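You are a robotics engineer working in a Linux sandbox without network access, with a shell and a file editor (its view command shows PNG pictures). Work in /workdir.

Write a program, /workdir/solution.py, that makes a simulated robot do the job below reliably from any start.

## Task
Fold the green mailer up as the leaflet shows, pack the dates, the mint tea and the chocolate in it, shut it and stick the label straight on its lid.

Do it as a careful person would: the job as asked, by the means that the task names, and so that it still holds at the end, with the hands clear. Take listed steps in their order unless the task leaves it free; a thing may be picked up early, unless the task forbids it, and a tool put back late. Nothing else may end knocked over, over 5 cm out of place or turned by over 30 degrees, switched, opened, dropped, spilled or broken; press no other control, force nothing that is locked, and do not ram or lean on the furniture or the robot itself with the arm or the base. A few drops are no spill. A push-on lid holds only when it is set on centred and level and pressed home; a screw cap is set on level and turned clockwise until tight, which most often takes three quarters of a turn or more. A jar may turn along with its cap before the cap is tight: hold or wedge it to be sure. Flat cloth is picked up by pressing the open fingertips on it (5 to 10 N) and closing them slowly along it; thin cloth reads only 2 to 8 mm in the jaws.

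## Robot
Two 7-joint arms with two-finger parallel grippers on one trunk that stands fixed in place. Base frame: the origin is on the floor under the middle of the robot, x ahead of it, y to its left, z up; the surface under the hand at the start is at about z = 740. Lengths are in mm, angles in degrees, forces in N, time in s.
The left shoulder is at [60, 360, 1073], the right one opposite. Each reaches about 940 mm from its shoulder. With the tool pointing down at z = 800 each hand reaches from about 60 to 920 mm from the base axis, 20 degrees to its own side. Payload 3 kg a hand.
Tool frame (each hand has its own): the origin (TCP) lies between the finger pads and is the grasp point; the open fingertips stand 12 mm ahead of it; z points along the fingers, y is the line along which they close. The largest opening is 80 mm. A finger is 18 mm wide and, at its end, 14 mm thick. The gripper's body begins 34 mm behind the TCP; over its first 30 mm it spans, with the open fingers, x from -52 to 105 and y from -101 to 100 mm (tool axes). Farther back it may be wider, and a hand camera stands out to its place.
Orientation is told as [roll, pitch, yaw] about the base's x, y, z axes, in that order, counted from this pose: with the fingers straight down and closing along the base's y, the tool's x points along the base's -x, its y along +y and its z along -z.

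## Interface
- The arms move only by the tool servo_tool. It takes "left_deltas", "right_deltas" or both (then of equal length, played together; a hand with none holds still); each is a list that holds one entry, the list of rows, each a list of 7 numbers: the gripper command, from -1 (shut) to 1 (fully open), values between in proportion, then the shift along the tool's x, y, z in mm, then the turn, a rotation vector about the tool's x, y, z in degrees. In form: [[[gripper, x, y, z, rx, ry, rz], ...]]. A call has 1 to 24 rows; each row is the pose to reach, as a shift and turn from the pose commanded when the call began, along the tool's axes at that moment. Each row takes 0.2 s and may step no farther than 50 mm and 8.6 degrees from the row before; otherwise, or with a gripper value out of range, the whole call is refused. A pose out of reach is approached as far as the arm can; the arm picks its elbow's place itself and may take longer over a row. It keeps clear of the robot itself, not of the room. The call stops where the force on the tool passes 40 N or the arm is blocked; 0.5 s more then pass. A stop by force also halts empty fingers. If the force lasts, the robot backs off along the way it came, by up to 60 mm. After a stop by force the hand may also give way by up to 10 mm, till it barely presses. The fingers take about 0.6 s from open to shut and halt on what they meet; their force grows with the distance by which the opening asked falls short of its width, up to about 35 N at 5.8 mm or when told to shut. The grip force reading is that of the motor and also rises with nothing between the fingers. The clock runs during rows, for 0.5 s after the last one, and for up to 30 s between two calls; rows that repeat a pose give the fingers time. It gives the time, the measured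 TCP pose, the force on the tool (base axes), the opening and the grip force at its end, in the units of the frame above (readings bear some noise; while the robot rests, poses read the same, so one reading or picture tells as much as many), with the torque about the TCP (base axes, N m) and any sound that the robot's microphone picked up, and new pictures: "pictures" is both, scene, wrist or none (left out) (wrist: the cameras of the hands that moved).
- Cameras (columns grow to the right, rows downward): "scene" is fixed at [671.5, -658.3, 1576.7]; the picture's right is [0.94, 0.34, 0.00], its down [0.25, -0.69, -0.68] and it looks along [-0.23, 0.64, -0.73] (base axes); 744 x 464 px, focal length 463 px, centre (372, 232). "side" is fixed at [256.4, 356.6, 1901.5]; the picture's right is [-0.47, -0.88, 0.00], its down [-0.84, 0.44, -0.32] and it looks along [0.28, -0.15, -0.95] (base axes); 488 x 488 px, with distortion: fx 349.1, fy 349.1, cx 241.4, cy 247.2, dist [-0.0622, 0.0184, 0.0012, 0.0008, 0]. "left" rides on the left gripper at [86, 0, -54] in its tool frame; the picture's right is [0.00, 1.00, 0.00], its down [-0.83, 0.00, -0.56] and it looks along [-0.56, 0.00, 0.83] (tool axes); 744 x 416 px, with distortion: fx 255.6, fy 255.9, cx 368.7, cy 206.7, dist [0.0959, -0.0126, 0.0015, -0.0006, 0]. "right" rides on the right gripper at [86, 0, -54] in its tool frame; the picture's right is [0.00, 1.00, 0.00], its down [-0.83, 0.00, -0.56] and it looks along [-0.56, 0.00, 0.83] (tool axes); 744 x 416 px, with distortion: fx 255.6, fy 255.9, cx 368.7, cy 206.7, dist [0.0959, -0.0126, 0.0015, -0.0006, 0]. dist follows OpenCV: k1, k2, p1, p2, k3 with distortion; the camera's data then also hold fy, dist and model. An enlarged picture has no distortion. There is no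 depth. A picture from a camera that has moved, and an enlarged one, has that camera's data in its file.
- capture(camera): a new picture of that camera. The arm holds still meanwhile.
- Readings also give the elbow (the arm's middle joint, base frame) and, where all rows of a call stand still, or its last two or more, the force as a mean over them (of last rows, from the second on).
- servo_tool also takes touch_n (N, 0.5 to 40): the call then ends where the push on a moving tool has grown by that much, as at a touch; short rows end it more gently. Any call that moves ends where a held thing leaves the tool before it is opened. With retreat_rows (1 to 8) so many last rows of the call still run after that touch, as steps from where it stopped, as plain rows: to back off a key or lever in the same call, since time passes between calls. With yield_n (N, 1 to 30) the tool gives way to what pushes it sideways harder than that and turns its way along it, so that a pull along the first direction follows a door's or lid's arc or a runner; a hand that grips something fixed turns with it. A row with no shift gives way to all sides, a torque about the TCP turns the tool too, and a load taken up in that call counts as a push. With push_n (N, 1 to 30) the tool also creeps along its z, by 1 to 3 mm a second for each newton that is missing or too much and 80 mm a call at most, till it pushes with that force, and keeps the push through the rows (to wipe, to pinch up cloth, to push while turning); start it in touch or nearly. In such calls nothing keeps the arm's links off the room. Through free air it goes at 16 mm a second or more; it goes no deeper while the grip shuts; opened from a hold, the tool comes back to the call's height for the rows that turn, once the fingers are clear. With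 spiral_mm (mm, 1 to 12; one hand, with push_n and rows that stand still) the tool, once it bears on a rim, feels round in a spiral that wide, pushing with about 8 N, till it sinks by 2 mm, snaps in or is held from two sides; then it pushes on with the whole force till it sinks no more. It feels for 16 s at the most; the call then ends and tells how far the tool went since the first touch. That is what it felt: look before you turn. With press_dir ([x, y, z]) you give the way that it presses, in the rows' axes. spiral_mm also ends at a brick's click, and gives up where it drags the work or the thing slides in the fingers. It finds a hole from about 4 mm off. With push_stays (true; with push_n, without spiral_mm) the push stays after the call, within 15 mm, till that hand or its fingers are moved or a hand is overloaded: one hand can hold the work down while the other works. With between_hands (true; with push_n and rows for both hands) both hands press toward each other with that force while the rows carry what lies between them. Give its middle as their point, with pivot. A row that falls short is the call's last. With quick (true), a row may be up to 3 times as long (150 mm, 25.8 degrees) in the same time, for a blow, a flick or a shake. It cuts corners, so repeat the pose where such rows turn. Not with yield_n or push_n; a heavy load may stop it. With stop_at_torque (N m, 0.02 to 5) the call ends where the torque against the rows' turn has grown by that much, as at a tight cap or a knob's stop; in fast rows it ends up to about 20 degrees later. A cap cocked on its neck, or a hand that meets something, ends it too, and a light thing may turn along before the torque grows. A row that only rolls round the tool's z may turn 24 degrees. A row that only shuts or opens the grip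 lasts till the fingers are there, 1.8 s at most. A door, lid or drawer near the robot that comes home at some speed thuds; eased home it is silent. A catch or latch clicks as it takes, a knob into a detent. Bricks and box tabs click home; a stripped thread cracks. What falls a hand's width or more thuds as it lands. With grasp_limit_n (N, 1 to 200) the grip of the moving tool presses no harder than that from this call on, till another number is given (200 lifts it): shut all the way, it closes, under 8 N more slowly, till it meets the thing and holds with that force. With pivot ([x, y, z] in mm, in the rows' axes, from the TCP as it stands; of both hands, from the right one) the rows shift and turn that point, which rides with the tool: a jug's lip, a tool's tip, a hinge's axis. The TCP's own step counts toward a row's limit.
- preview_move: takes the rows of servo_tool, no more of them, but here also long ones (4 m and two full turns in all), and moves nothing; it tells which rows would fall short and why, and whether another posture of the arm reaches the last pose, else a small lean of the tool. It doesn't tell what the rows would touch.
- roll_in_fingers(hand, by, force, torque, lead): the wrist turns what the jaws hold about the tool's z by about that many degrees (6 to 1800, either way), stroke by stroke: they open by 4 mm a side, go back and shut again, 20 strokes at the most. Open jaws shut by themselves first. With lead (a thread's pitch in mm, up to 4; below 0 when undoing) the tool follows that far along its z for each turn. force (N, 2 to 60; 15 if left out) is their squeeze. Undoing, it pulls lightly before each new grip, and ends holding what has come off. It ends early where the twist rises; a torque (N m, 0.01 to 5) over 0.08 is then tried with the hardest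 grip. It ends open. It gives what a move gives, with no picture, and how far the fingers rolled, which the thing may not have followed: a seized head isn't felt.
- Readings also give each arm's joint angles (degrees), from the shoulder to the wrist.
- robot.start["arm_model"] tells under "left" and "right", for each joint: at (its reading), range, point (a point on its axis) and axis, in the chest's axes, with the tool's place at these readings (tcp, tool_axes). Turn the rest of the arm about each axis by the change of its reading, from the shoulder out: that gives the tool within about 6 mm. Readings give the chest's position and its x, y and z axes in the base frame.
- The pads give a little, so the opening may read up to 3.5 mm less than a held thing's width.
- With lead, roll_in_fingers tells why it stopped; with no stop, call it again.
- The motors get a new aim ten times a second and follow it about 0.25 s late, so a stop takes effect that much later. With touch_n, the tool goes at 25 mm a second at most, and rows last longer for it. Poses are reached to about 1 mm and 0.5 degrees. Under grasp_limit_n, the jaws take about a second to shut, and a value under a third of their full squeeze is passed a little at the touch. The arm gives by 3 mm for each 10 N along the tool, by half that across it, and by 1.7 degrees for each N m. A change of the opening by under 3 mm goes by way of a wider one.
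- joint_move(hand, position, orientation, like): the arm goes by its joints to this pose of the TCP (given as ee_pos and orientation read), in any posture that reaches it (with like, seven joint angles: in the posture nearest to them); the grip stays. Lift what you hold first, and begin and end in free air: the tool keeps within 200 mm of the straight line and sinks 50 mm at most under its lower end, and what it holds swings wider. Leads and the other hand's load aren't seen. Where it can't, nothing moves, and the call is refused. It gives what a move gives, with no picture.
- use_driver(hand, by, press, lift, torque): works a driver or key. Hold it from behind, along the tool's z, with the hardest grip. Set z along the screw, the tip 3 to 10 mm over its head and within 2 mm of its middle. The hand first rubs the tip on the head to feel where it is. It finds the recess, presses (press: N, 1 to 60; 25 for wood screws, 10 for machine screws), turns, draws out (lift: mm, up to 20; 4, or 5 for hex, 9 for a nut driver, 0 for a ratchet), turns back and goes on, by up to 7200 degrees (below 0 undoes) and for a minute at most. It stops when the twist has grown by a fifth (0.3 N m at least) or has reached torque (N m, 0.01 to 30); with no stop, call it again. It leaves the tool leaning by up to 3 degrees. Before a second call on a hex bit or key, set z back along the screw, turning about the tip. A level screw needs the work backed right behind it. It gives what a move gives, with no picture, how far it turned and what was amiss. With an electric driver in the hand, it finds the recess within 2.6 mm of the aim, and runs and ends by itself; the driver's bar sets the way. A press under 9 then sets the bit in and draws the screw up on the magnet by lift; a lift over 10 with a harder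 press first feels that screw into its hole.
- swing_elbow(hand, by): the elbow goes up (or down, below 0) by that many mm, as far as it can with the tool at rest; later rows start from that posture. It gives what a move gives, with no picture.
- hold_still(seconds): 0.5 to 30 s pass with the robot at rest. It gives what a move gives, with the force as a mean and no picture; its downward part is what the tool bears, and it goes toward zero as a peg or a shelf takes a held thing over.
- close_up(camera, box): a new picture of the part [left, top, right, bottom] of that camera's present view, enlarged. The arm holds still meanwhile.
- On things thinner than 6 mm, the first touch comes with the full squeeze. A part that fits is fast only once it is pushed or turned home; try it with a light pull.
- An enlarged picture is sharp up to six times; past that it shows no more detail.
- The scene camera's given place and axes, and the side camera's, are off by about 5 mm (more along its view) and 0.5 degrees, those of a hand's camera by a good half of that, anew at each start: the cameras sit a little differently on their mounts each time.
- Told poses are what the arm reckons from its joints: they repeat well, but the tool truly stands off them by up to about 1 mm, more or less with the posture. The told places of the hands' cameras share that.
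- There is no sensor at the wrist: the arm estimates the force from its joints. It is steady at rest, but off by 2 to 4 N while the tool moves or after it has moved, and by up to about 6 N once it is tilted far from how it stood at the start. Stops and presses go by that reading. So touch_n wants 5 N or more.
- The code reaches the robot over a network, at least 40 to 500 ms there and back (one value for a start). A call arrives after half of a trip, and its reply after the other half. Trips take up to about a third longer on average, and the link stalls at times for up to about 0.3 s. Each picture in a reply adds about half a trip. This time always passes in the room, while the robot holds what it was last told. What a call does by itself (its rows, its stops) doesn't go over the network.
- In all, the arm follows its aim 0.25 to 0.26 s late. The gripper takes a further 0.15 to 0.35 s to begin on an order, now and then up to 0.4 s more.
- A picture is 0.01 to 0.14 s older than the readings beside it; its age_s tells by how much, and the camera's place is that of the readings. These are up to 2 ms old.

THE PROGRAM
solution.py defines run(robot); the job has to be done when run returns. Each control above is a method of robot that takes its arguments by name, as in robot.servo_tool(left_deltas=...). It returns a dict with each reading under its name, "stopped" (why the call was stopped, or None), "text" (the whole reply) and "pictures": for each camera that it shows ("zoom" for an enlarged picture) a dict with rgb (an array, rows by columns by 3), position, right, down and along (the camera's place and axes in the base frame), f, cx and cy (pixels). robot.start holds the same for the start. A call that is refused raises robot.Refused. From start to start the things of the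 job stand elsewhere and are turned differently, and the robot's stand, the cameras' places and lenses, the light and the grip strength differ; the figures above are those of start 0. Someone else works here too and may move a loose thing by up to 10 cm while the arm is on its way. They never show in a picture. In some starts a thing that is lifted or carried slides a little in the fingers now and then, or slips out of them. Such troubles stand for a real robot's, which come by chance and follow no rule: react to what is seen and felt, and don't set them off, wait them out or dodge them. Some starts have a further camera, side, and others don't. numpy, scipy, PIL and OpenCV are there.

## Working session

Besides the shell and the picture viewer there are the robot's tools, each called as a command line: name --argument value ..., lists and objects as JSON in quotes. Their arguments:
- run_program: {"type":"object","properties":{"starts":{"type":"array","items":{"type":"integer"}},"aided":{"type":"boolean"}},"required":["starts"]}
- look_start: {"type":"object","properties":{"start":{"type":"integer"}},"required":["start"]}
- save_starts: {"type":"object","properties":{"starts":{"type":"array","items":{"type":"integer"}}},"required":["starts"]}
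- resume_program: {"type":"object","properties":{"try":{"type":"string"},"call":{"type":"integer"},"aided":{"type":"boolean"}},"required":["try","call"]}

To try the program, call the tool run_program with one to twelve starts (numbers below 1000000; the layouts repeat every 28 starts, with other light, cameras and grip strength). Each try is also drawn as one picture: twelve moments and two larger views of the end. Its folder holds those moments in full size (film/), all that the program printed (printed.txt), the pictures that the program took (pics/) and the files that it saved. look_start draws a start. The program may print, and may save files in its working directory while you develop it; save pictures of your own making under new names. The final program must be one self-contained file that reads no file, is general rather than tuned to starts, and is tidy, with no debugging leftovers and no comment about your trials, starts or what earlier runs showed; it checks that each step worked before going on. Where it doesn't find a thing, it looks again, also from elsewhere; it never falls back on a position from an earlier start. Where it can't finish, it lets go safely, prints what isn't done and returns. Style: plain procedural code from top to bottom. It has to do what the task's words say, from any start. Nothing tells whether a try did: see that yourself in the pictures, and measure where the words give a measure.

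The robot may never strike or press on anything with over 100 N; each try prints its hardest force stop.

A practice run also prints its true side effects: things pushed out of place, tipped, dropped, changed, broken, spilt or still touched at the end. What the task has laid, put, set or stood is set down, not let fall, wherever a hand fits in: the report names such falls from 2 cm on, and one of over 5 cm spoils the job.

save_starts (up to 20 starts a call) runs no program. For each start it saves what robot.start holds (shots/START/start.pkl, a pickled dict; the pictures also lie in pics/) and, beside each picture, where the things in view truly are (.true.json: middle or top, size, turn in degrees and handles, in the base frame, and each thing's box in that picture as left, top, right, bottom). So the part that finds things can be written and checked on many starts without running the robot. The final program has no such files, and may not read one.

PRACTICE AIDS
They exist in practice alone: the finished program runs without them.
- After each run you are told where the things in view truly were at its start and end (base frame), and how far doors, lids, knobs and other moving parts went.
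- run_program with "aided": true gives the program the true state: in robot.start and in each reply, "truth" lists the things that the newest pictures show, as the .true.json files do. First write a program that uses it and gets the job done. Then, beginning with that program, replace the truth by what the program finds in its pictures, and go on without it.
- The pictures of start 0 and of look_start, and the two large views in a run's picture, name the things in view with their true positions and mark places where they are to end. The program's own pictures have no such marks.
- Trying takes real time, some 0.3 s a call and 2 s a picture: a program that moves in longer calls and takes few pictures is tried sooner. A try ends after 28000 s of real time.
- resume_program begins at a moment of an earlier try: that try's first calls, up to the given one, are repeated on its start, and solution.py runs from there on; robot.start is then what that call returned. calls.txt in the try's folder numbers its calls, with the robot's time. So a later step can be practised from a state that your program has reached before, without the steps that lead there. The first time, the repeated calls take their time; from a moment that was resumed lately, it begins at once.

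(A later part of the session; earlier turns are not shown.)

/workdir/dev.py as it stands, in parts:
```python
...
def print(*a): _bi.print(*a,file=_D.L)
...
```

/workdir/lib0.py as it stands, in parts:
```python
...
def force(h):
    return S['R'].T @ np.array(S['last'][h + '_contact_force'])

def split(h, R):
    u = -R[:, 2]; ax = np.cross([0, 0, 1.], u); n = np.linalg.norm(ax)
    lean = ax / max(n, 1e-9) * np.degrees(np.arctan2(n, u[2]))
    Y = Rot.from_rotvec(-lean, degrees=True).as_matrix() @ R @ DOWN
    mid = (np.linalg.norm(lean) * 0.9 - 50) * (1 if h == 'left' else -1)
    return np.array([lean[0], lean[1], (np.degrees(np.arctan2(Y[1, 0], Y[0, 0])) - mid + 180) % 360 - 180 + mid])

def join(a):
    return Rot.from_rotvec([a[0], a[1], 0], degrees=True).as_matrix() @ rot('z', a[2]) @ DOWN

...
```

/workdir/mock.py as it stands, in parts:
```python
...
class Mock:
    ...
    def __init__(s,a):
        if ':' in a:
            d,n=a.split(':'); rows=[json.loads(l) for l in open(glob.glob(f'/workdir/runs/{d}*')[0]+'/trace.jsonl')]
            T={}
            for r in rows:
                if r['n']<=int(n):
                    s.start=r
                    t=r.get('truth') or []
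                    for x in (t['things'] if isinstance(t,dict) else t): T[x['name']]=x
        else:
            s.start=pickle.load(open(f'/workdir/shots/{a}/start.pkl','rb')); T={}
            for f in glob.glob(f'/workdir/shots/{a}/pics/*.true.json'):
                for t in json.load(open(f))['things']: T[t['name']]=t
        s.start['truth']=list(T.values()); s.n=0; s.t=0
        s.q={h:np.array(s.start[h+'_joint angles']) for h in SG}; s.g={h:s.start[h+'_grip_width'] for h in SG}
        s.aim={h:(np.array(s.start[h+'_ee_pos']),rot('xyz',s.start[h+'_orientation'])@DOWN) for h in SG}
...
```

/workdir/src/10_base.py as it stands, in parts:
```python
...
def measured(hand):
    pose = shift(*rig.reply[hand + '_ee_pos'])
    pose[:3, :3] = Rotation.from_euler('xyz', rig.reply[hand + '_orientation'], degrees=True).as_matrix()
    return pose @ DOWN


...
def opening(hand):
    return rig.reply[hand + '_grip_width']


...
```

run_program --starts '[5,0,2,24]' --aided true

```text
start 5: the program ran to its end; ended at 145 s after 69 calls; force stops 1, the hardest at 40 N; side effects: none; picture: runs/061_start5/film.png
truly, at the start (base frame, mm): green mailer middle [445.0, 16.0, 741.0], turned -88.0 degrees; dates middle [592.0, 603.0, 757.0], turned -13.0 degrees; green mailer inside top [449.0, 16.0, 743.0], turned -88.0 degrees; mint tea middle [573.0, 520.0, 757.0], turned -13.0 degrees; chocolate middle [553.0, 438.0, 757.0], turned -13.0 degrees; label middle [482.0, -319.0, 815.0], turned -104.0 degrees; green mailer back wall middle [533.0, 19.0, 741.0], turned to -0.0 degrees (shut 90.0, open 0.0); green mailer lid middle [619.0, 22.0, 741.0], turned to -0.0 degrees (shut 90.0, open 0.0); green mailer right back ear middle [535.0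, -104.0, 741.0], turned to 0.0 degrees (shut 90.0, open 0.0); green mailer right lid wing middle [622.0, -97.0, 741.0], turned to 0.0 degrees (shut 90.0, open 0.0); green mailer left back ear middle [527.0, 142.0, 741.0], turned to 0.0 degrees (shut 90.0, open 0.0); green mailer right outer wall middle [449.0, -124.0, 741.0], turned to -0.0 degrees (shut 90.0, open 0.0); green mailer left lid wing middle [614.0, 141.0, 741.0], turned to 0.0 degrees (shut 90.0, open 0.0); green mailer front wall middle [357.0, 13.0, 741.0], turned to -0.0 degrees (shut 90.0, open 0.0); green mailer left outer wall middle [440.0, 156.0, 741.0], turned to -0.0 degrees (shut 90.0, open 0.0); green mailer tuck flap middle [702.0, 25.0, 741.0], turned to -0.0 degrees (shut 90.0, open 0.0)
truly, at the end (base frame, mm): green mailer middle [540.0, 25.0, 741.0], turned -82.0 degrees; dates middle [592.0, 603.0, 757.0], turned -13.0 degrees; green mailer inside top [544.0, 26.0, 743.0], turned -82.0 degrees; mint tea middle [573.0, 520.0, 757.0], turned -13.0 degrees; chocolate middle [553.0, 438.0, 757.0], turned -13.0 degrees; label middle [482.0, -319.0, 815.0], turned -104.0 degrees; green mailer left inner wall middle [511.0, 242.0, 742.0], turned to 0.0 degrees (shut 90.0, open 0.0); green mailer right inner wall middle [569.0, -191.0, 742.0], turned to -0.0 degrees (shut 90.0, open 0.0); green mailer right front ear middle [479.0, -107.0, 764.0], turned to 0.0 degrees (shut 90.0, open 0.0); green mailer right wall top middle [564.0, -153.0, 742.0], turned to -0.0 degrees (shut 90.0, open 0.0); green mailer left wall top middle [516.0, 204.0, 742.0], turned to 0.0 degrees (shut 90.0, open 0.0); green mailer left front ear middle [446.0, 137.0, 764.0], turned to 0.0 degrees (shut 90.0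, open 0.0); green mailer right outer wall middle [558.0, -113.0, 742.0], turned to 0.0 degrees (shut 90.0, open 0.0); green mailer left outer wall middle [522.0, 164.0, 742.0], turned to 0.1 degrees (shut 90.0, open 0.0); label feeder middle [528.0, -331.0, 777.0], turned -104.0 degrees; green mailer right back ear middle [642.0, -85.0, 742.0], turned to 0.4 degrees (shut 90.0, open 0.0)
truly, parts that move: green mailer back wall turns from 90 (shut) to 0 (open) degrees: -0 at the start, -0 to -0 on the way, 0 at the end; green mailer lid turns from 90 (shut) to 0 (open) degrees: -0 at the start, -0.1 to -0 on the way, -0 at the end; green mailer right back ear turns from 90 (shut) to 0 (open) degrees: 0 at the start, 0 to 0.4 on the way, 0.4 at the end; green mailer right lid wing turns from 90 (shut) to 0 (open) degrees: 0 at the start, 0 to 0 on the way, 0 at the end; green mailer left back ear turns from 90 (shut) to 0 (open) degrees: 0 at the start, 0 to 0.2 on the way, 0.2 at the end; green mailer right outer wall turns from 90 (shut) to 0 (open) degrees: -0 at the start, -0 to 0.3 on the way, 0 at the end; green mailer left lid wing turns from 90 (shut) to 0 (open) degrees: 0 at the start, 0 to 0.1 on the way, 0.1 at the end; green mailer front wall turns from 90 (shut) to 0 (open) degrees: -0 at the start, -0 to 92 on the way, 40.6 at the end

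start 0: the program ran to its end; ended at 513 s after 212 calls; force stops 0; side effects: none; picture: runs/061_start0/film.png
truly, at the start (base frame, mm): green mailer middle [644.0, 0.0, 741.0], turned 94.0 degrees; dates middle [421.0, 379.0, 757.0], turned 121.0 degrees; green mailer inside top [640.0, 0.0, 743.0], turned 94.0 degrees; mint tea middle [494.0, 422.0, 757.0], turned 121.0 degrees; chocolate middle [567.0, 465.0, 757.0], turned 120.0 degrees; label middle [514.0, -341.0, 815.0], turned -64.0 degrees; green mailer lid middle [470.0, -12.0, 741.0], turned to -0.0 degrees (shut 90.0, open 0.0); green mailer left lid wing middle [479.0, -131.0, 741.0], turned to 0.0 degrees (shut 90.0, open 0.0); green mailer back wall middle [556.0, -6.0, 741.0], turned to -0.0 degrees (shut 90.0, open 0.0); beige work board middle [494.0, 422.0, 744.0], turned 121.0 degrees; green mailer tuck flap middle [387.0, -18.0, 741.0], turned to -0.0 degrees (shut 90.0, open 0.0); green mailer left back ear middle [566.0, -128.0, 741.0], turned to 0.0 degrees (shut 90.0, open 0.0); green mailer right lid wing middle [463.0, 107.0, 741.0], turned to 0.0 degrees (shut 90.0, open 0.0); green mailer right back ear middle [549.0, 117.0, 741.0], turned to 0.0 degrees (shut 90.0, open 0.0); green mailer left outer wall middle [654.0, -139.0, 741.0], turned to -0.0 degrees (shut 90.0, open 0.0); green mailer left wall top middle [657.0, -179.0, 741.0], turned to 0.0 degrees (shut 90.0, open 0.0)
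truly, at the end (base frame, mm): green mailer middle [496.0, 12.0, 742.0], turned -91.0 degrees; dates middle [421.0, 379.0, 757.0], turned 121.0 degrees; green mailer inside top [500.0, 12.0, 743.0], turned -91.0 degrees; mint tea middle [494.0, 422.0, 757.0], turned 121.0 degrees; chocolate middle [567.0, 465.0, 757.0], turned 120.0 degrees; label middle [514.0, -341.0, 815.0], turned -64.0 degrees; green mailer right inner wall middle [490.0, -206.0, 742.0], turned to -0.1 degrees (shut 90.0, open 0.0); green mailer left inner wall middle [501.0, 231.0, 742.0], turned to -0.0 degrees (shut 90.0, open 0.0); green mailer right wall top middle [491.0, -167.0, 742.0], turned to -0.1 degrees (shut 90.0, open 0.0); green mailer left wall top middle [500.0, 192.0, 742.0], turned to 0.0 degrees (shut 90.0, open 0.0); green mailer left front ear middle [421.0, 137.0, 765.0], turned to -0.0 degrees (shut 90.0, open 0.0); green mailer right front ear middle [415.0, -108.0, 765.0], turned to 0.0 degrees (shut 90.0, open 0.0); green mailer left outer wall middle [499.0, 152.0, 742.0], turned to 0.0 degrees (shut 90.0, open 0.0); green mailer right outer wall middle [492.0, -128.0, 742.0], turned to 0.1 degrees (shut 90.0, open 0.0); label feeder middle [557.0, -320.0, 777.0], turned -64.0 degrees; green mailer right back ear middle [579.0, -113.0, 742.0], turned to 0.4 degrees (shut 90.0, open 0.0)
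truly, parts that move: green mailer lid turns from 90 (shut) to 0 (open) degrees: -0 at the start, -0 to -0 on the way, 0 at the end; green mailer left lid wing turns from 90 (shut) to 0 (open) degrees: 0 at the start, 0 to 0 on the way, 0 at the end; green mailer back wall turns from 90 (shut) to 0 (open) degrees: -0 at the start, -0.4 to 2.6 on the way, -0.3 at the end; green mailer tuck flap turns from 90 (shut) to 0 (open) degrees: -0 at the start, -0 to -0 on the way, 0 at the end; green mailer left back ear turns from 90 (shut) to 0 (open) degrees: 0 at the start, 0 to 0.2 on the way, 0.2 at the end; green mailer right lid wing turns from 90 (shut) to 0 (open) degrees: 0 at the start, 0 to 0.4 on the way, 0.4 at the end; green mailer right back ear turns from 90 (shut) to 0 (open) degrees: 0 at the start, 0 to 0.4 on the way, 0.4 at the end; green mailer left outer wall turns from 90 (shut) to 0 (open) degrees: -0 at the start, -0 to 0.3 on the way, 0 at the end

start 2: the program ran to its end; ended at 143 s after 69 calls; force stops 1, the hardest at 40 N; side effects: parcel front is still touched; picture: runs/061_start2/film.png
truly, at the start (base frame, mm): green mailer middle [564.0, 95.0, 741.0], turned -60.0 degrees; dates middle [707.0, 394.0, 757.0], turned -106.0 degrees; green mailer inside top [568.0, 97.0, 743.0], turned -60.0 degrees; mint tea middle [626.0, 418.0, 757.0], turned -106.0 degrees; chocolate middle [544.0, 443.0, 757.0], turned -106.0 degrees; label middle [609.0, -311.0, 815.0], turned -73.0 degrees; green mailer right front ear middle [551.0, -55.0, 741.0], turned to -0.0 degrees (shut 90.0, open 0.0); green mailer right outer wall middle [634.0, -26.0, 741.0], turned to -0.0 degrees (shut 90.0, open 0.0); green mailer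 front wall middle [488.0, 51.0, 741.0], turned to -0.0 degrees (shut 90.0, open 0.0); green mailer right wall top middle [654.0, -61.0, 741.0], turned to 0.0 degrees (shut 90.0, open 0.0); green mailer right inner wall middle [674.0, -95.0, 741.0], turned to 0.0 degrees (shut 90.0, open 0.0); green mailer right back ear middle [701.0, 32.0, 741.0], turned to 0.0 degrees (shut 90.0, open 0.0); green mailer left inner wall middle [455.0, 284.0, 741.0], turned to 0.0 degrees (shut 90.0, open 0.0); green mailer back wall middle [641.0, 139.0, 741.0], turned to -0.0 degrees (shut 90.0, open 0.0); green mailer left wall top middle [475.0, 251.0, 741.0], turned to 0.0 degrees (shut 90.0, open 0.0); green mailer left front ear middle [428.0, 158.0, 741.0], turned to -0.0 degrees (shut 90.0, open 0.0)
truly, at the end (base frame, mm): green mailer middle [579.0, 100.0, 741.0], turned -57.0 degrees; dates middle [707.0, 395.0, 757.0], turned -106.0 degrees; green mailer inside top [582.0, 102.0, 743.0], turned -57.0 degrees; mint tea middle [626.0, 419.0, 757.0], turned -106.0 degrees; chocolate middle [544.0, 443.0, 757.0], turned -106.0 degrees; label middle [609.0, -311.0, 815.0], turned -73.0 degrees; green mailer front wall middle [536.0, 73.0, 778.0], turned to 91.6 degrees (shut 90.0, open 0.0); green mailer right front ear middle [602.0, -31.0, 777.0], turned to 0.0 degrees (shut 90.0, open 0.0); green mailer right outer wall middle [654.0, -18.0, 742.0], turned to 0.1 degrees (shut 90.0, open 0.0); green mailer left front ear middle [470.0, 176.0, 777.0], turned to 0.0 degrees (shut 90.0, open 0.0); green mailer left inner wall middle [461.0, 284.0, 742.0], turned to -0.0 degrees (shut 90.0, open 0.0); green mailer left wall top middle [482.0, 252.0, 742.0], turned to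 -0.0 degrees (shut 90.0, open 0.0); green mailer right wall top middle [675.0, -52.0, 742.0], turned to -0.1 degrees (shut 90.0, open 0.0); green mailer left outer wall middle [503.0, 218.0, 742.0], turned to 0.0 degrees (shut 90.0, open 0.0); green mailer back wall middle [653.0, 148.0, 741.0], turned to 0.0 degrees (shut 90.0, open 0.0); green mailer left back ear middle [585.0, 250.0, 742.0], turned to 0.1 degrees (shut 90.0, open 0.0)
truly, parts that move: green mailer right front ear turns from 90 (shut) to 0 (open) degrees: -0 at the start, -0 to -0 on the way, 0 at the end; green mailer right outer wall turns from 90 (shut) to 0 (open) degrees: -0 at the start, -0 to 0.5 on the way, 0.1 at the end; green mailer front wall turns from 90 (shut) to 0 (open) degrees: -0 at the start, -0 to 91.9 on the way, 91.6 at the end; green mailer right wall top turns from 90 (shut) to 0 (open) degrees: 0 at the start, -0.1 to 0 on the way, -0.1 at the end; green mailer right inner wall turns from 90 (shut) to 0 (open) degrees: 0 at the start, -0.1 to 0 on the way, -0 at the end; green mailer right back ear turns from 90 (shut) to 0 (open) degrees: 0 at the start, 0 to 0 on the way, 0 at the end; green mailer left inner wall turns from 90 (shut) to 0 (open) degrees: 0 at the start, 0 to 0 on the way, -0 at the end; green mailer back wall turns from 90 (shut) to 0 (open) degrees: -0 at the start, -0 to 0.1 on the way, 0 at the end

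start 24: the program ran to its end; ended at 133 s after 73 calls; force stops 0; side effects: none; picture: runs/061_start24/film.png
truly, at the start (base frame, mm): green mailer middle [406.0, -34.0, 741.0], turned -116.0 degrees; dates middle [592.0, 343.0, 757.0], turned -110.0 degrees; green mailer inside top [410.0, -35.0, 743.0], turned -116.0 degrees; mint tea middle [512.0, 373.0, 757.0], turned -110.0 degrees; chocolate middle [432.0, 402.0, 757.0], turned -110.0 degrees; label middle [453.0, -409.0, 815.0], turned -117.0 degrees; beige work board middle [512.0, 373.0, 744.0], turned -110.0 degrees; green mailer lid middle [563.0, -111.0, 741.0], turned to -0.0 degrees (shut 90.0, open 0.0); green mailer back wall middle [486.0, -73.0, 741.0], turned to -0.0 degrees (shut 90.0, open 0.0); green mailer right lid wing middle [510.0, -217.0, 741.0], turned to 0.0 degrees (shut 90.0, open 0.0); green mailer tuck flap middle [637.0, -147.0, 741.0], turned to -0.0 degrees (shut 90.0, open 0.0); green mailer right back ear middle [430.0, -182.0, 741.0], turned to 0.0 degrees (shut 90.0, open 0.0); green mailer left inner wall middle [503.0, 163.0, 741.0], turned to 0.0 degrees (shut 90.0, open 0.0); green mailer left lid wing middle [615.0, -4.0, 741.0], turned to 0.0 degrees (shut 90.0, open 0.0); green mailer left wall top middle [486.0, 128.0, 741.0], turned to 0.0 degrees (shut 90.0, open 0.0); green mailer left back ear middle [538.0, 38.0, 741.0], turned to 0.0 degrees (shut 90.0, open 0.0)
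truly, at the end (base frame, mm): green mailer middle [515.0, -103.0, 742.0], turned -125.0 degrees; dates middle [592.0, 343.0, 757.0], turned -110.0 degrees; green mailer inside top [518.0, -106.0, 743.0], turned -125.0 degrees; mint tea middle [512.0, 373.0, 757.0], turned -110.0 degrees; chocolate middle [432.0, 402.0, 757.0], turned -110.0 degrees; label middle [453.0, -409.0, 815.0], turned -117.0 degrees; green mailer front wall middle [455.0, -61.0, 770.0], turned to 52.6 degrees (shut 90.0, open 0.0); green mailer left front ear middle [526.0, 39.0, 769.0], turned to 0.0 degrees (shut 90.0, open 0.0); green mailer right inner wall middle [389.0, -282.0, 742.0], turned to 0.0 degrees (shut 90.0, open 0.0); green mailer right front ear middle [385.0, -162.0, 769.0], turned to 0.0 degrees (shut 90.0, open 0.0); green mailer right wall top middle [411.0, -250.0, 742.0], turned to 0.0 degrees (shut 90.0, open 0.0); green mailer left outer wall middle [596.0, 11.0, 742.0], turned to 0.0 degrees (shut 90.0, open 0.0); green mailer right outer wall middle [434.0, -218.0, 742.0], turned to 0.0 degrees (shut 90.0, open 0.0); green mailer left wall top middle [619.0, 44.0, 742.0], turned to 0.0 degrees (shut 90.0, open 0.0); green mailer right back ear middle [515.0, -253.0, 742.0], turned to 0.2 degrees (shut 90.0, open 0.0); green mailer back wall middle [587.0, -154.0, 741.0], turned to 0.1 degrees (shut 90.0, open 0.0)
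truly, parts that move: green mailer lid turns from 90 (shut) to 0 (open) degrees: -0 at the start, -0 to -0 on the way, 0 at the end; green mailer back wall turns from 90 (shut) to 0 (open) degrees: -0 at the start, -0 to 0.1 on the way, 0.1 at the end; green mailer right lid wing turns from 90 (shut) to 0 (open) degrees: 0 at the start, 0 to 0 on the way, 0 at the end; green mailer tuck flap turns from 90 (shut) to 0 (open) degrees: -0 at the start, -0 to -0 on the way, -0 at the end; green mailer right back ear turns from 90 (shut) to 0 (open) degrees: 0 at the start, 0 to 0.2 on the way, 0.2 at the end; green mailer left inner wall turns from 90 (shut) to 0 (open) degrees: 0 at the start, 0 to 0 on the way, 0 at the end; green mailer left lid wing turns from 90 (shut) to 0 (open) degrees: 0 at the start, 0 to 0 on the way, 0 at the end; green mailer left wall top turns from 90 (shut) to 0 (open) degrees: 0 at the start, 0 to 0 on the way, 0 at the end
```

```bash
cd /workdir; for d in runs/061*; do echo "== $d"; tail -n +6 $d/log.txt | cut -c1-190; done
```

```text
== runs/061_start0
#2 [30] t=66 laying the mailer out
  [45] v15 q0.99 (445,32,-72) err(-0.8,-0.4,0.7) F=45/44
  [59] v17 q1.0 (423,20,1) err(-0.6,-0.1,0.0) F=48
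  [72] v19 q1.0 (434,20,0) err(-0.8,0.0,0.2) F=41
  [85] v21 q0.19>0.98 (486,23,3) err(-0.0,0.7,0.1) F=40
Setback in laying the mailer out: the mailer did not stay where it was slid
  [93] v23 q0.98 (486,22,3) err(-0.2,0.4,0.0)
  [106] v25 q0.98 (439,16,-2) err(0.0,-0.2,0.3) F=39
  ![110] ['lay_out:772', 'slide:759', 'pinch_front_wall:744'] stopped in row 17 (right hand): the held thing left the tool; the commanded pose is now the measured one
  [120] v27 q0.15>0.98 (508,13,-0) err(-0.3,-0.0,-0.1) F=40/40
  [133] v29 q0.99 (436,17,-1) err(-0.9,0.4,0.1) F=40
  [146] v31 q0.98 (438,18,-1) err(-0.9,-0.3,-0.1) F=39
Setback in laying the mailer out: the mailer did not stay where it was slid
  [154] v33 q0.98 (438,18,-1) err(-0.9,-0.2,-0.1)
  [167] v35 q0.98 (440,16,-1) err(-0.7,-0.3,0.6) F=39
  [180] v37 q0.98 (442,16,-2) err(-1.0,-0.2,0.3) F=39
  [193] v39 q0.98 (439,17,-1) err(-0.3,-0.1,-0.4) F=39
  [206] v41 q0.19>0.97 (496,13,-1) err(-0.5,0.5,-0.4) F=42
Setback in laying the mailer out: the mailer did not stay where it was slid
Not done: laying the mailer out; raising the back wall; folding the back wall; folding the front wall; changing hands; folding the left ears; raising the left wall; rolling the left wall in;
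END t= 512.4
== runs/061_start2
  [16] v9 q0.97 (564,94,30) err(0.2,-1.2,0.1)
  [20] v11 q0.99 (565,94,30) err(-0.4,-1.2,0.0)
  ![23] ['raise_front_wall:846', 'lift_by_edge:821'] ['right hand out of reach, approached as far as the arm can: row 18 (row 18: the arm would meet the other arm; short by 6.0 mm and
Setback in raising the front wall: a pose is out of reach
  ![25] ['clear_away:1320', 'let_go:712'] ['right hand out of reach, approached as far as the arm can: row 2 (row 2: the arm would meet the other arm; short by 10.0 mm and 
  ![27] ['clear_away:1320', 'let_go:712'] ['right hand out of reach, approached as far as the arm can: row 2 (row 2: the arm would meet the other arm; short by 18.0 mm and 
  ![29] ['clear_away:1320', 'let_go:712'] ['right hand out of reach, approached as far as the arm can: row 2 (row 2: the arm would meet the other arm; short by 18.0 mm and 
  [33] v13 q0.81 (570,96,31) err(0.5,-1.0,0.0) F=-10/36
  [37] v15 q0.62>0.62 (569,95,31) err(-0.3,-1.6,-0.1) F=-10/36
  [41] v17 q0.6>0.6 (569,95,31) err(-0.0,-0.6,-0.1) F=-10/36
  ![43] ['raise_front_wall:846', 'lift_by_edge:820'] stopped in row 13 (left hand): the force on the tool passed its limit at 40 N (the readings are from after the stop); the commande
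Setback in raising the front wall: stopped in row 13 (left hand): the force on the tool passed its limit at 40 N (the readings are from after the stop); the commanded pose is now the measure
  [50] v19 q0.84 (576,100,32) err(-0.0,-0.3,0.2)
  [54] v21 q0.61>0.61 (575,99,32) err(-0.6,-1.1,0.2) F=-12/36
  [58] v23 q0.6>0.6 (575,99,32) err(-0.5,-1.2,0.1) F=-12/36
  ![61] ['raise_front_wall:846', 'lift_by_edge:821'] ['right hand out of reach, approached as far as the arm can: row 18 (row 18: the arm would meet the other arm; short by 6.0 mm and
Setback in raising the front wall: a pose is out of reach
  ![63] ['clear_away:1320', 'let_go:712'] ['right hand out of reach, approached as far as the arm can: row 2 (row 2: the arm would meet the other arm; short by 18.0 mm and 
  ![65] ['clear_away:1320', 'let_go:712'] ['right hand out of reach, approached as far as the arm can: row 2 (row 2: the arm would meet the other arm; short by 18.0 mm and 
  ![67] ['clear_away:1320', 'let_go:712'] ['right hand out of reach, approached as far as the arm can: row 2 (row 2: the arm would meet the other arm; short by 18.0 mm and 
Not done: raising the front wall; laying the mailer out; raising the back wall; folding the back wall; folding the front wall; changing hands; folding the left ears; raising the left wall; r
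END t= 143.2
== runs/061_start24
  [20] v11 q1.0 (407,-34,-26) err(-0.2,0.3,-0.2)
  ![23] ['raise_front_wall:846', 'lift_by_edge:821'] ['left hand out of reach, approached as far as the arm can: row 18 (row 18: the arm would meet the other arm; short by 8.0 mm and 
Setback in raising the front wall: a pose is out of reach
  ![25] ['clear_away:1320', 'let_go:712'] ['left hand out of reach, approached as far as the arm can: row 2 (row 2: the arm would meet the other arm; short by 17.0 mm and 0
  ![27] ['clear_away:1320', 'let_go:712'] ['left hand out of reach, approached as far as the arm can: row 2 (row 2: the arm would meet the other arm; short by 16.0 mm and 0
  ![29] ['clear_away:1320', 'let_go:712'] ['left hand out of reach, approached as far as the arm can: row 2 (row 2: the arm would meet the other arm; short by 18.0 mm and 0
  [33] v13 q0.25>0.69 (442,-56,-30) err(-0.7,-1.8,0.3) F=-0/48
  [37] v15 q0.62>0.62 (439,-55,-29) err(-3.9,-1.4,1.2) F=11/48 LO=5/0
  [41] v17 q0.7>0.7 (442,-55,-29) err(-0.7,-0.6,0.5) F=11/48
  ![44] ['raise_front_wall:846', 'lift_by_edge:821'] ['left hand out of reach, approached as far as the arm can: row 17 (row 17: the arm would meet the other arm; short by 3.0 mm and 
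Setback in raising the front wall: a pose is out of reach
  ![46] ['clear_away:1320', 'let_go:712'] ['left hand out of reach, approached as far as the arm can: row 2 (row 2: the arm would meet the other arm; short by 18.0 mm and 0
  ![48] ['clear_away:1320', 'let_go:712'] ['left hand out of reach, approached as far as the arm can: row 2 (row 2: the arm would meet the other arm; short by 18.0 mm and 0
  ![50] ['clear_away:1320', 'let_go:712'] ['left hand out of reach, approached as far as the arm can: row 2 (row 2: the arm would meet the other arm; short by 18.0 mm and 0
  [54] v19 q0.39>0.63 (480,-81,-31) err(-0.5,-1.8,-0.4) F=11/50
  [58] v21 q0.71>0.71 (481,-80,-31) err(0.2,-0.8,-0.3) F=17/50
  [62] v23 q0.7>0.7 (481,-80,-31) err(0.2,-0.7,-0.3) F=17/50
  ![65] ['raise_front_wall:846', 'lift_by_edge:821'] ['left hand out of reach, approached as far as the arm can: row 18 (row 18: the arm would meet the other arm; short by 6.0 mm and 
Setback in raising the front wall: a pose is out of reach
  ![67] ['clear_away:1320', 'let_go:712'] ['left hand out of reach, approached as far as the arm can: row 2 (row 2: the arm would meet the other arm; short by 18.0 mm and 0
  ![69] ['clear_away:1320', 'let_go:712'] ['left hand out of reach, approached as far as the arm can: row 2 (row 2: the arm would meet the other arm; short by 18.0 mm and 0
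  ![71] ['clear_away:1320', 'let_go:712'] ['left hand out of reach, approached as far as the arm can: row 2 (row 2: the arm would meet the other arm; short by 18.0 mm and 0
Not done: raising the front wall; laying the mailer out; raising the back wall; folding the back wall; folding the front wall; changing hands; folding the left ears; raising the left wall; r
END t= 132.8
== runs/061_start5
  ![23] ['raise_front_wall:846', 'lift_by_edge:821'] ['right hand out of reach, approached as far as the arm can: row 18 (row 18: the arm would meet the other arm; short by 6.0 mm and
Setback in raising the front wall: a pose is out of reach
  ![25] ['clear_away:1320', 'let_go:712'] ['right hand out of reach, approached as far as the arm can: row 2 (row 2: the arm would meet the other arm; short by 16.0 mm and 
  ![27] ['clear_away:1320', 'let_go:712'] ['right hand out of reach, approached as far as the arm can: row 2 (row 2: the arm would meet the other arm; short by 18.0 mm and 
  ![29] ['clear_away:1320', 'let_go:712'] ['right hand out of reach, approached as far as the arm can: row 2 (row 2: the arm would meet the other arm; short by 18.0 mm and 
  [33] v13 q0.62>0.62 (484,19,5) err(-2.0,0.3,-0.1) F=0/50
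  [37] v15 q0.69>0.69 (482,20,4) err(-3.6,0.8,-0.7) F=15/50
  [41] v17 q0.8 (484,19,5) err(-1.5,0.1,-0.2) F=15/50
  ![44] ['raise_front_wall:846', 'lift_by_edge:821'] ['right hand out of reach, approached as far as the arm can: row 18 (row 18: the arm would meet the other arm; short by 4.0 mm and
Setback in raising the front wall: a pose is out of reach
  ![46] ['clear_away:1320', 'let_go:712'] ['right hand out of reach, approached as far as the arm can: row 2 (row 2: the arm would meet the other arm; short by 18.0 mm and 
  ![48] ['clear_away:1320', 'let_go:712'] ['right hand out of reach, approached as far as the arm can: row 2 (row 2: the arm would meet the other arm; short by 18.0 mm and 
  ![50] ['clear_away:1320', 'let_go:712'] ['right hand out of reach, approached as far as the arm can: row 2 (row 2: the arm would meet the other arm; short by 18.0 mm and 
  [54] v19 q0.61>0.61 (531,25,7) err(-1.4,0.5,0.4) F=15/52
  [58] v21 q0.8 (531,26,7) err(-0.8,0.6,0.5) F=19/52
  [62] v23 q0.8 (532,25,7) err(-1.5,0.5,0.4) F=19/52
  ![64] ['raise_front_wall:846', 'lift_by_edge:820'] stopped in row 12 (left hand): the force on the tool passed its limit at 40 N (the readings are from after the stop); the commande
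Setback in raising the front wall: stopped in row 12 (left hand): the force on the tool passed its limit at 40 N (the readings are from after the stop); the commanded pose is now the measure
Not done: raising the front wall; laying the mailer out; raising the back wall; folding the back wall; folding the front wall; changing hands; folding the left ears; raising the left wall; r
END t= 144.4
```

```bash
cd /workdir && cat > tr.py <<'E'
"""tr.py RUN a b : compact trace"""
import sys,json,glob,numpy as np
from scipy.spatial.transform import Rotation as R
d=glob.glob(f'/workdir/runs/{sys.argv[1]}')[0]; a,b=int(sys.argv[2]),int(sys.argv[3]); T={}; last={}
sh=lambda n:''.join(w[0] for w in n.split()[2:]).upper()
for l in open(d+'/trace.jsonl'):
    r=json.loads(l); t=r.get('truth') or []; t=t['things'] if isinstance(t,dict) else t; F={x['name']:x for x in t}; T.update(F)
    m=T.get('green mailer'); k=r['known']; c,yaw=([*m['centre'][:2],740],m['yaw']+90) if m else ([k['x'],k['y'],740],k['yaw'])
    M=R.from_euler('z',yaw,degrees=True).as_matrix(); o={}
    o['box']=f"box({c[0]:.0f},{c[1]:.0f},{(yaw+180)%360-180:.0f}"+(f",z{m['centre'][2]-741:.0f},t{m['tilt']}" if m and (m['tilt'] or m['centre'][2]>742) else '')+')'
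    for h in('left','right'):
        Q=R.from_euler('xyz',r[h+'_orientation'],degrees=True).as_matrix()@np.diag([-1,1,-1]); p=M.T@(r[h+'_ee_pos']+12*Q[:,2]-c); f=M.T@r[h+'_contact_force']
        o[h]=h[0].upper()+'(%.0f,%.0f,%.0f)g%.0f'%(*p,r[h+'_grip_width'])+(' F(%.0f,%.0f,%.0f)'%tuple(f) if np.linalg.norm(f)>5 else '') if p[2]<165 or '-a' in sys.argv else ''
    for n,x in T.items():
        if 'now' in x: o[n]=f"{sh(n)}={x['now']:.0f}".replace('-0','0')
    if a<=r['n']<=b: print(r['n'],r['where'][-1] if r['where'] else '',' '.join(v for n,v in o.items() if v!=last.get(n) and v))
    last=o
E
python3 tr.py 061_start0 19 86
```

```text
21 lift_by_edge:819 L(-143,-89,9)g0 R(4,-17,6)g80 F(8,4,26)
22 lift_by_edge:820 box(644,2,-175) L(-136,-88,3)g0 F(-18,-0,-0) R(4,-17,6)g80 F(12,6,28) FW=2
23 lift_by_edge:821 L(-69,-88,66)g0 R(4,-17,6)g80 F(9,5,26) FW=87
24 dwell:201 R(4,-17,6)g80 F(10,5,26) FW=88
25 lift_by_edge:823 L(-139,-86,53)g0 R(4,-17,6)g80 F(8,3,26) FW=47
26 park:697 R(4,-17,6)g80 F(7,2,25)
27 let_go:712 box(644,1,-175) R(29,-2,96)g80
28 park:697 R(24,198,157)g80
31 slide:758 
32 pinch_front_wall:741 R(-92,61,117)g58
33 pinch_front_wall:742 R(-92,61,37)g58
34 pinch_front_wall:744 box(617,0,-175) R(-77,62,56)g7 F(2,-2,7) FW=67
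35 slide:761 box(481,49,-94) R(-54,61,60)g2 F(-1,3,11) FW=88
36 slide:761 box(442,48,-73) R(-55,61,60)g3 F(3,4,14) FW=87
37 slide:762 R(-56,61,60)g3 F(2,1,16)
38 lay_out:773 box(446,32,-73) R(-103,59,42)g22 FW=44
39 let_go:707 R(-103,59,43)g80
40 let_go:712 R(-104,59,153)g80
41 park:697 TF=0
42 park:697 
43 park:697 
46 slide:758 
47 pinch_front_wall:741 R(-95,-62,118)g57
48 pinch_front_wall:742 R(-95,-62,38)g57
49 pinch_front_wall:744 box(444,31,-72,z2,t1) R(-53,-59,52)g3 BW=2 FW=88
50 slide:761 box(421,18,-6,z3,t3) R(-52,-59,54)g3 FW=87
51 slide:761 box(412,19,0,z3,t3) R(-53,-58,55)g3 BW=3 FW=86
52 slide:762 box(412,19,0,z2,t2) R(-53,-58,53)g3 BW=2 FW=87
53 lay_out:773 box(424,20,1) R(-98,-58,44)g23 BW=0 FW=48
54 let_go:707 R(-98,-58,44)g80
55 let_go:712 R(-99,-58,154)g80
56 park:697 
57 park:697 
60 slide:758 
61 pinch_front_wall:741 R(-93,-60,118)g58
62 pinch_front_wall:742 R(-93,-60,38)g58
63 pinch_front_wall:744 box(449,21,1) R(-76,-60,55)g7 F(-2,-3,9) FW=68
64 slide:761 box(435,20,1) R(-76,-59,56)g7 F(3,2,6) FW=69
65 slide:762 box(435,20,0) R(-75,-60,56)g7 F(1,-2,10) FW=68
66 lay_out:773 R(-108,-60,44)g22 FW=41
67 let_go:707 R(-108,-60,44)g80
68 let_go:712 R(-108,-60,154)g80
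69 park:697 
70 park:697 
73 slide:758 
74 pinch_front_wall:741 R(-101,-60,118)g55
75 pinch_front_wall:742 R(-100,-60,38)g55
76 pinch_front_wall:744 box(484,19,0) R(-101,-58,53)g3 FW=46
77 slide:761 box(458,18,0) R(-99,-58,54)g3 FW=48
78 slide:762 box(459,18,0) R(-101,-57,53)g3 FW=46
79 lay_out:773 box(471,21,1) R(-145,-58,44)g22 FW=39
80 let_go:707 box(486,22,3) R(-162,-53,44)g80 FW=40
81 let_go:712 R(-162,-53,154)g80
82 park:697 
83 park:697 
86 let_go:707 
```

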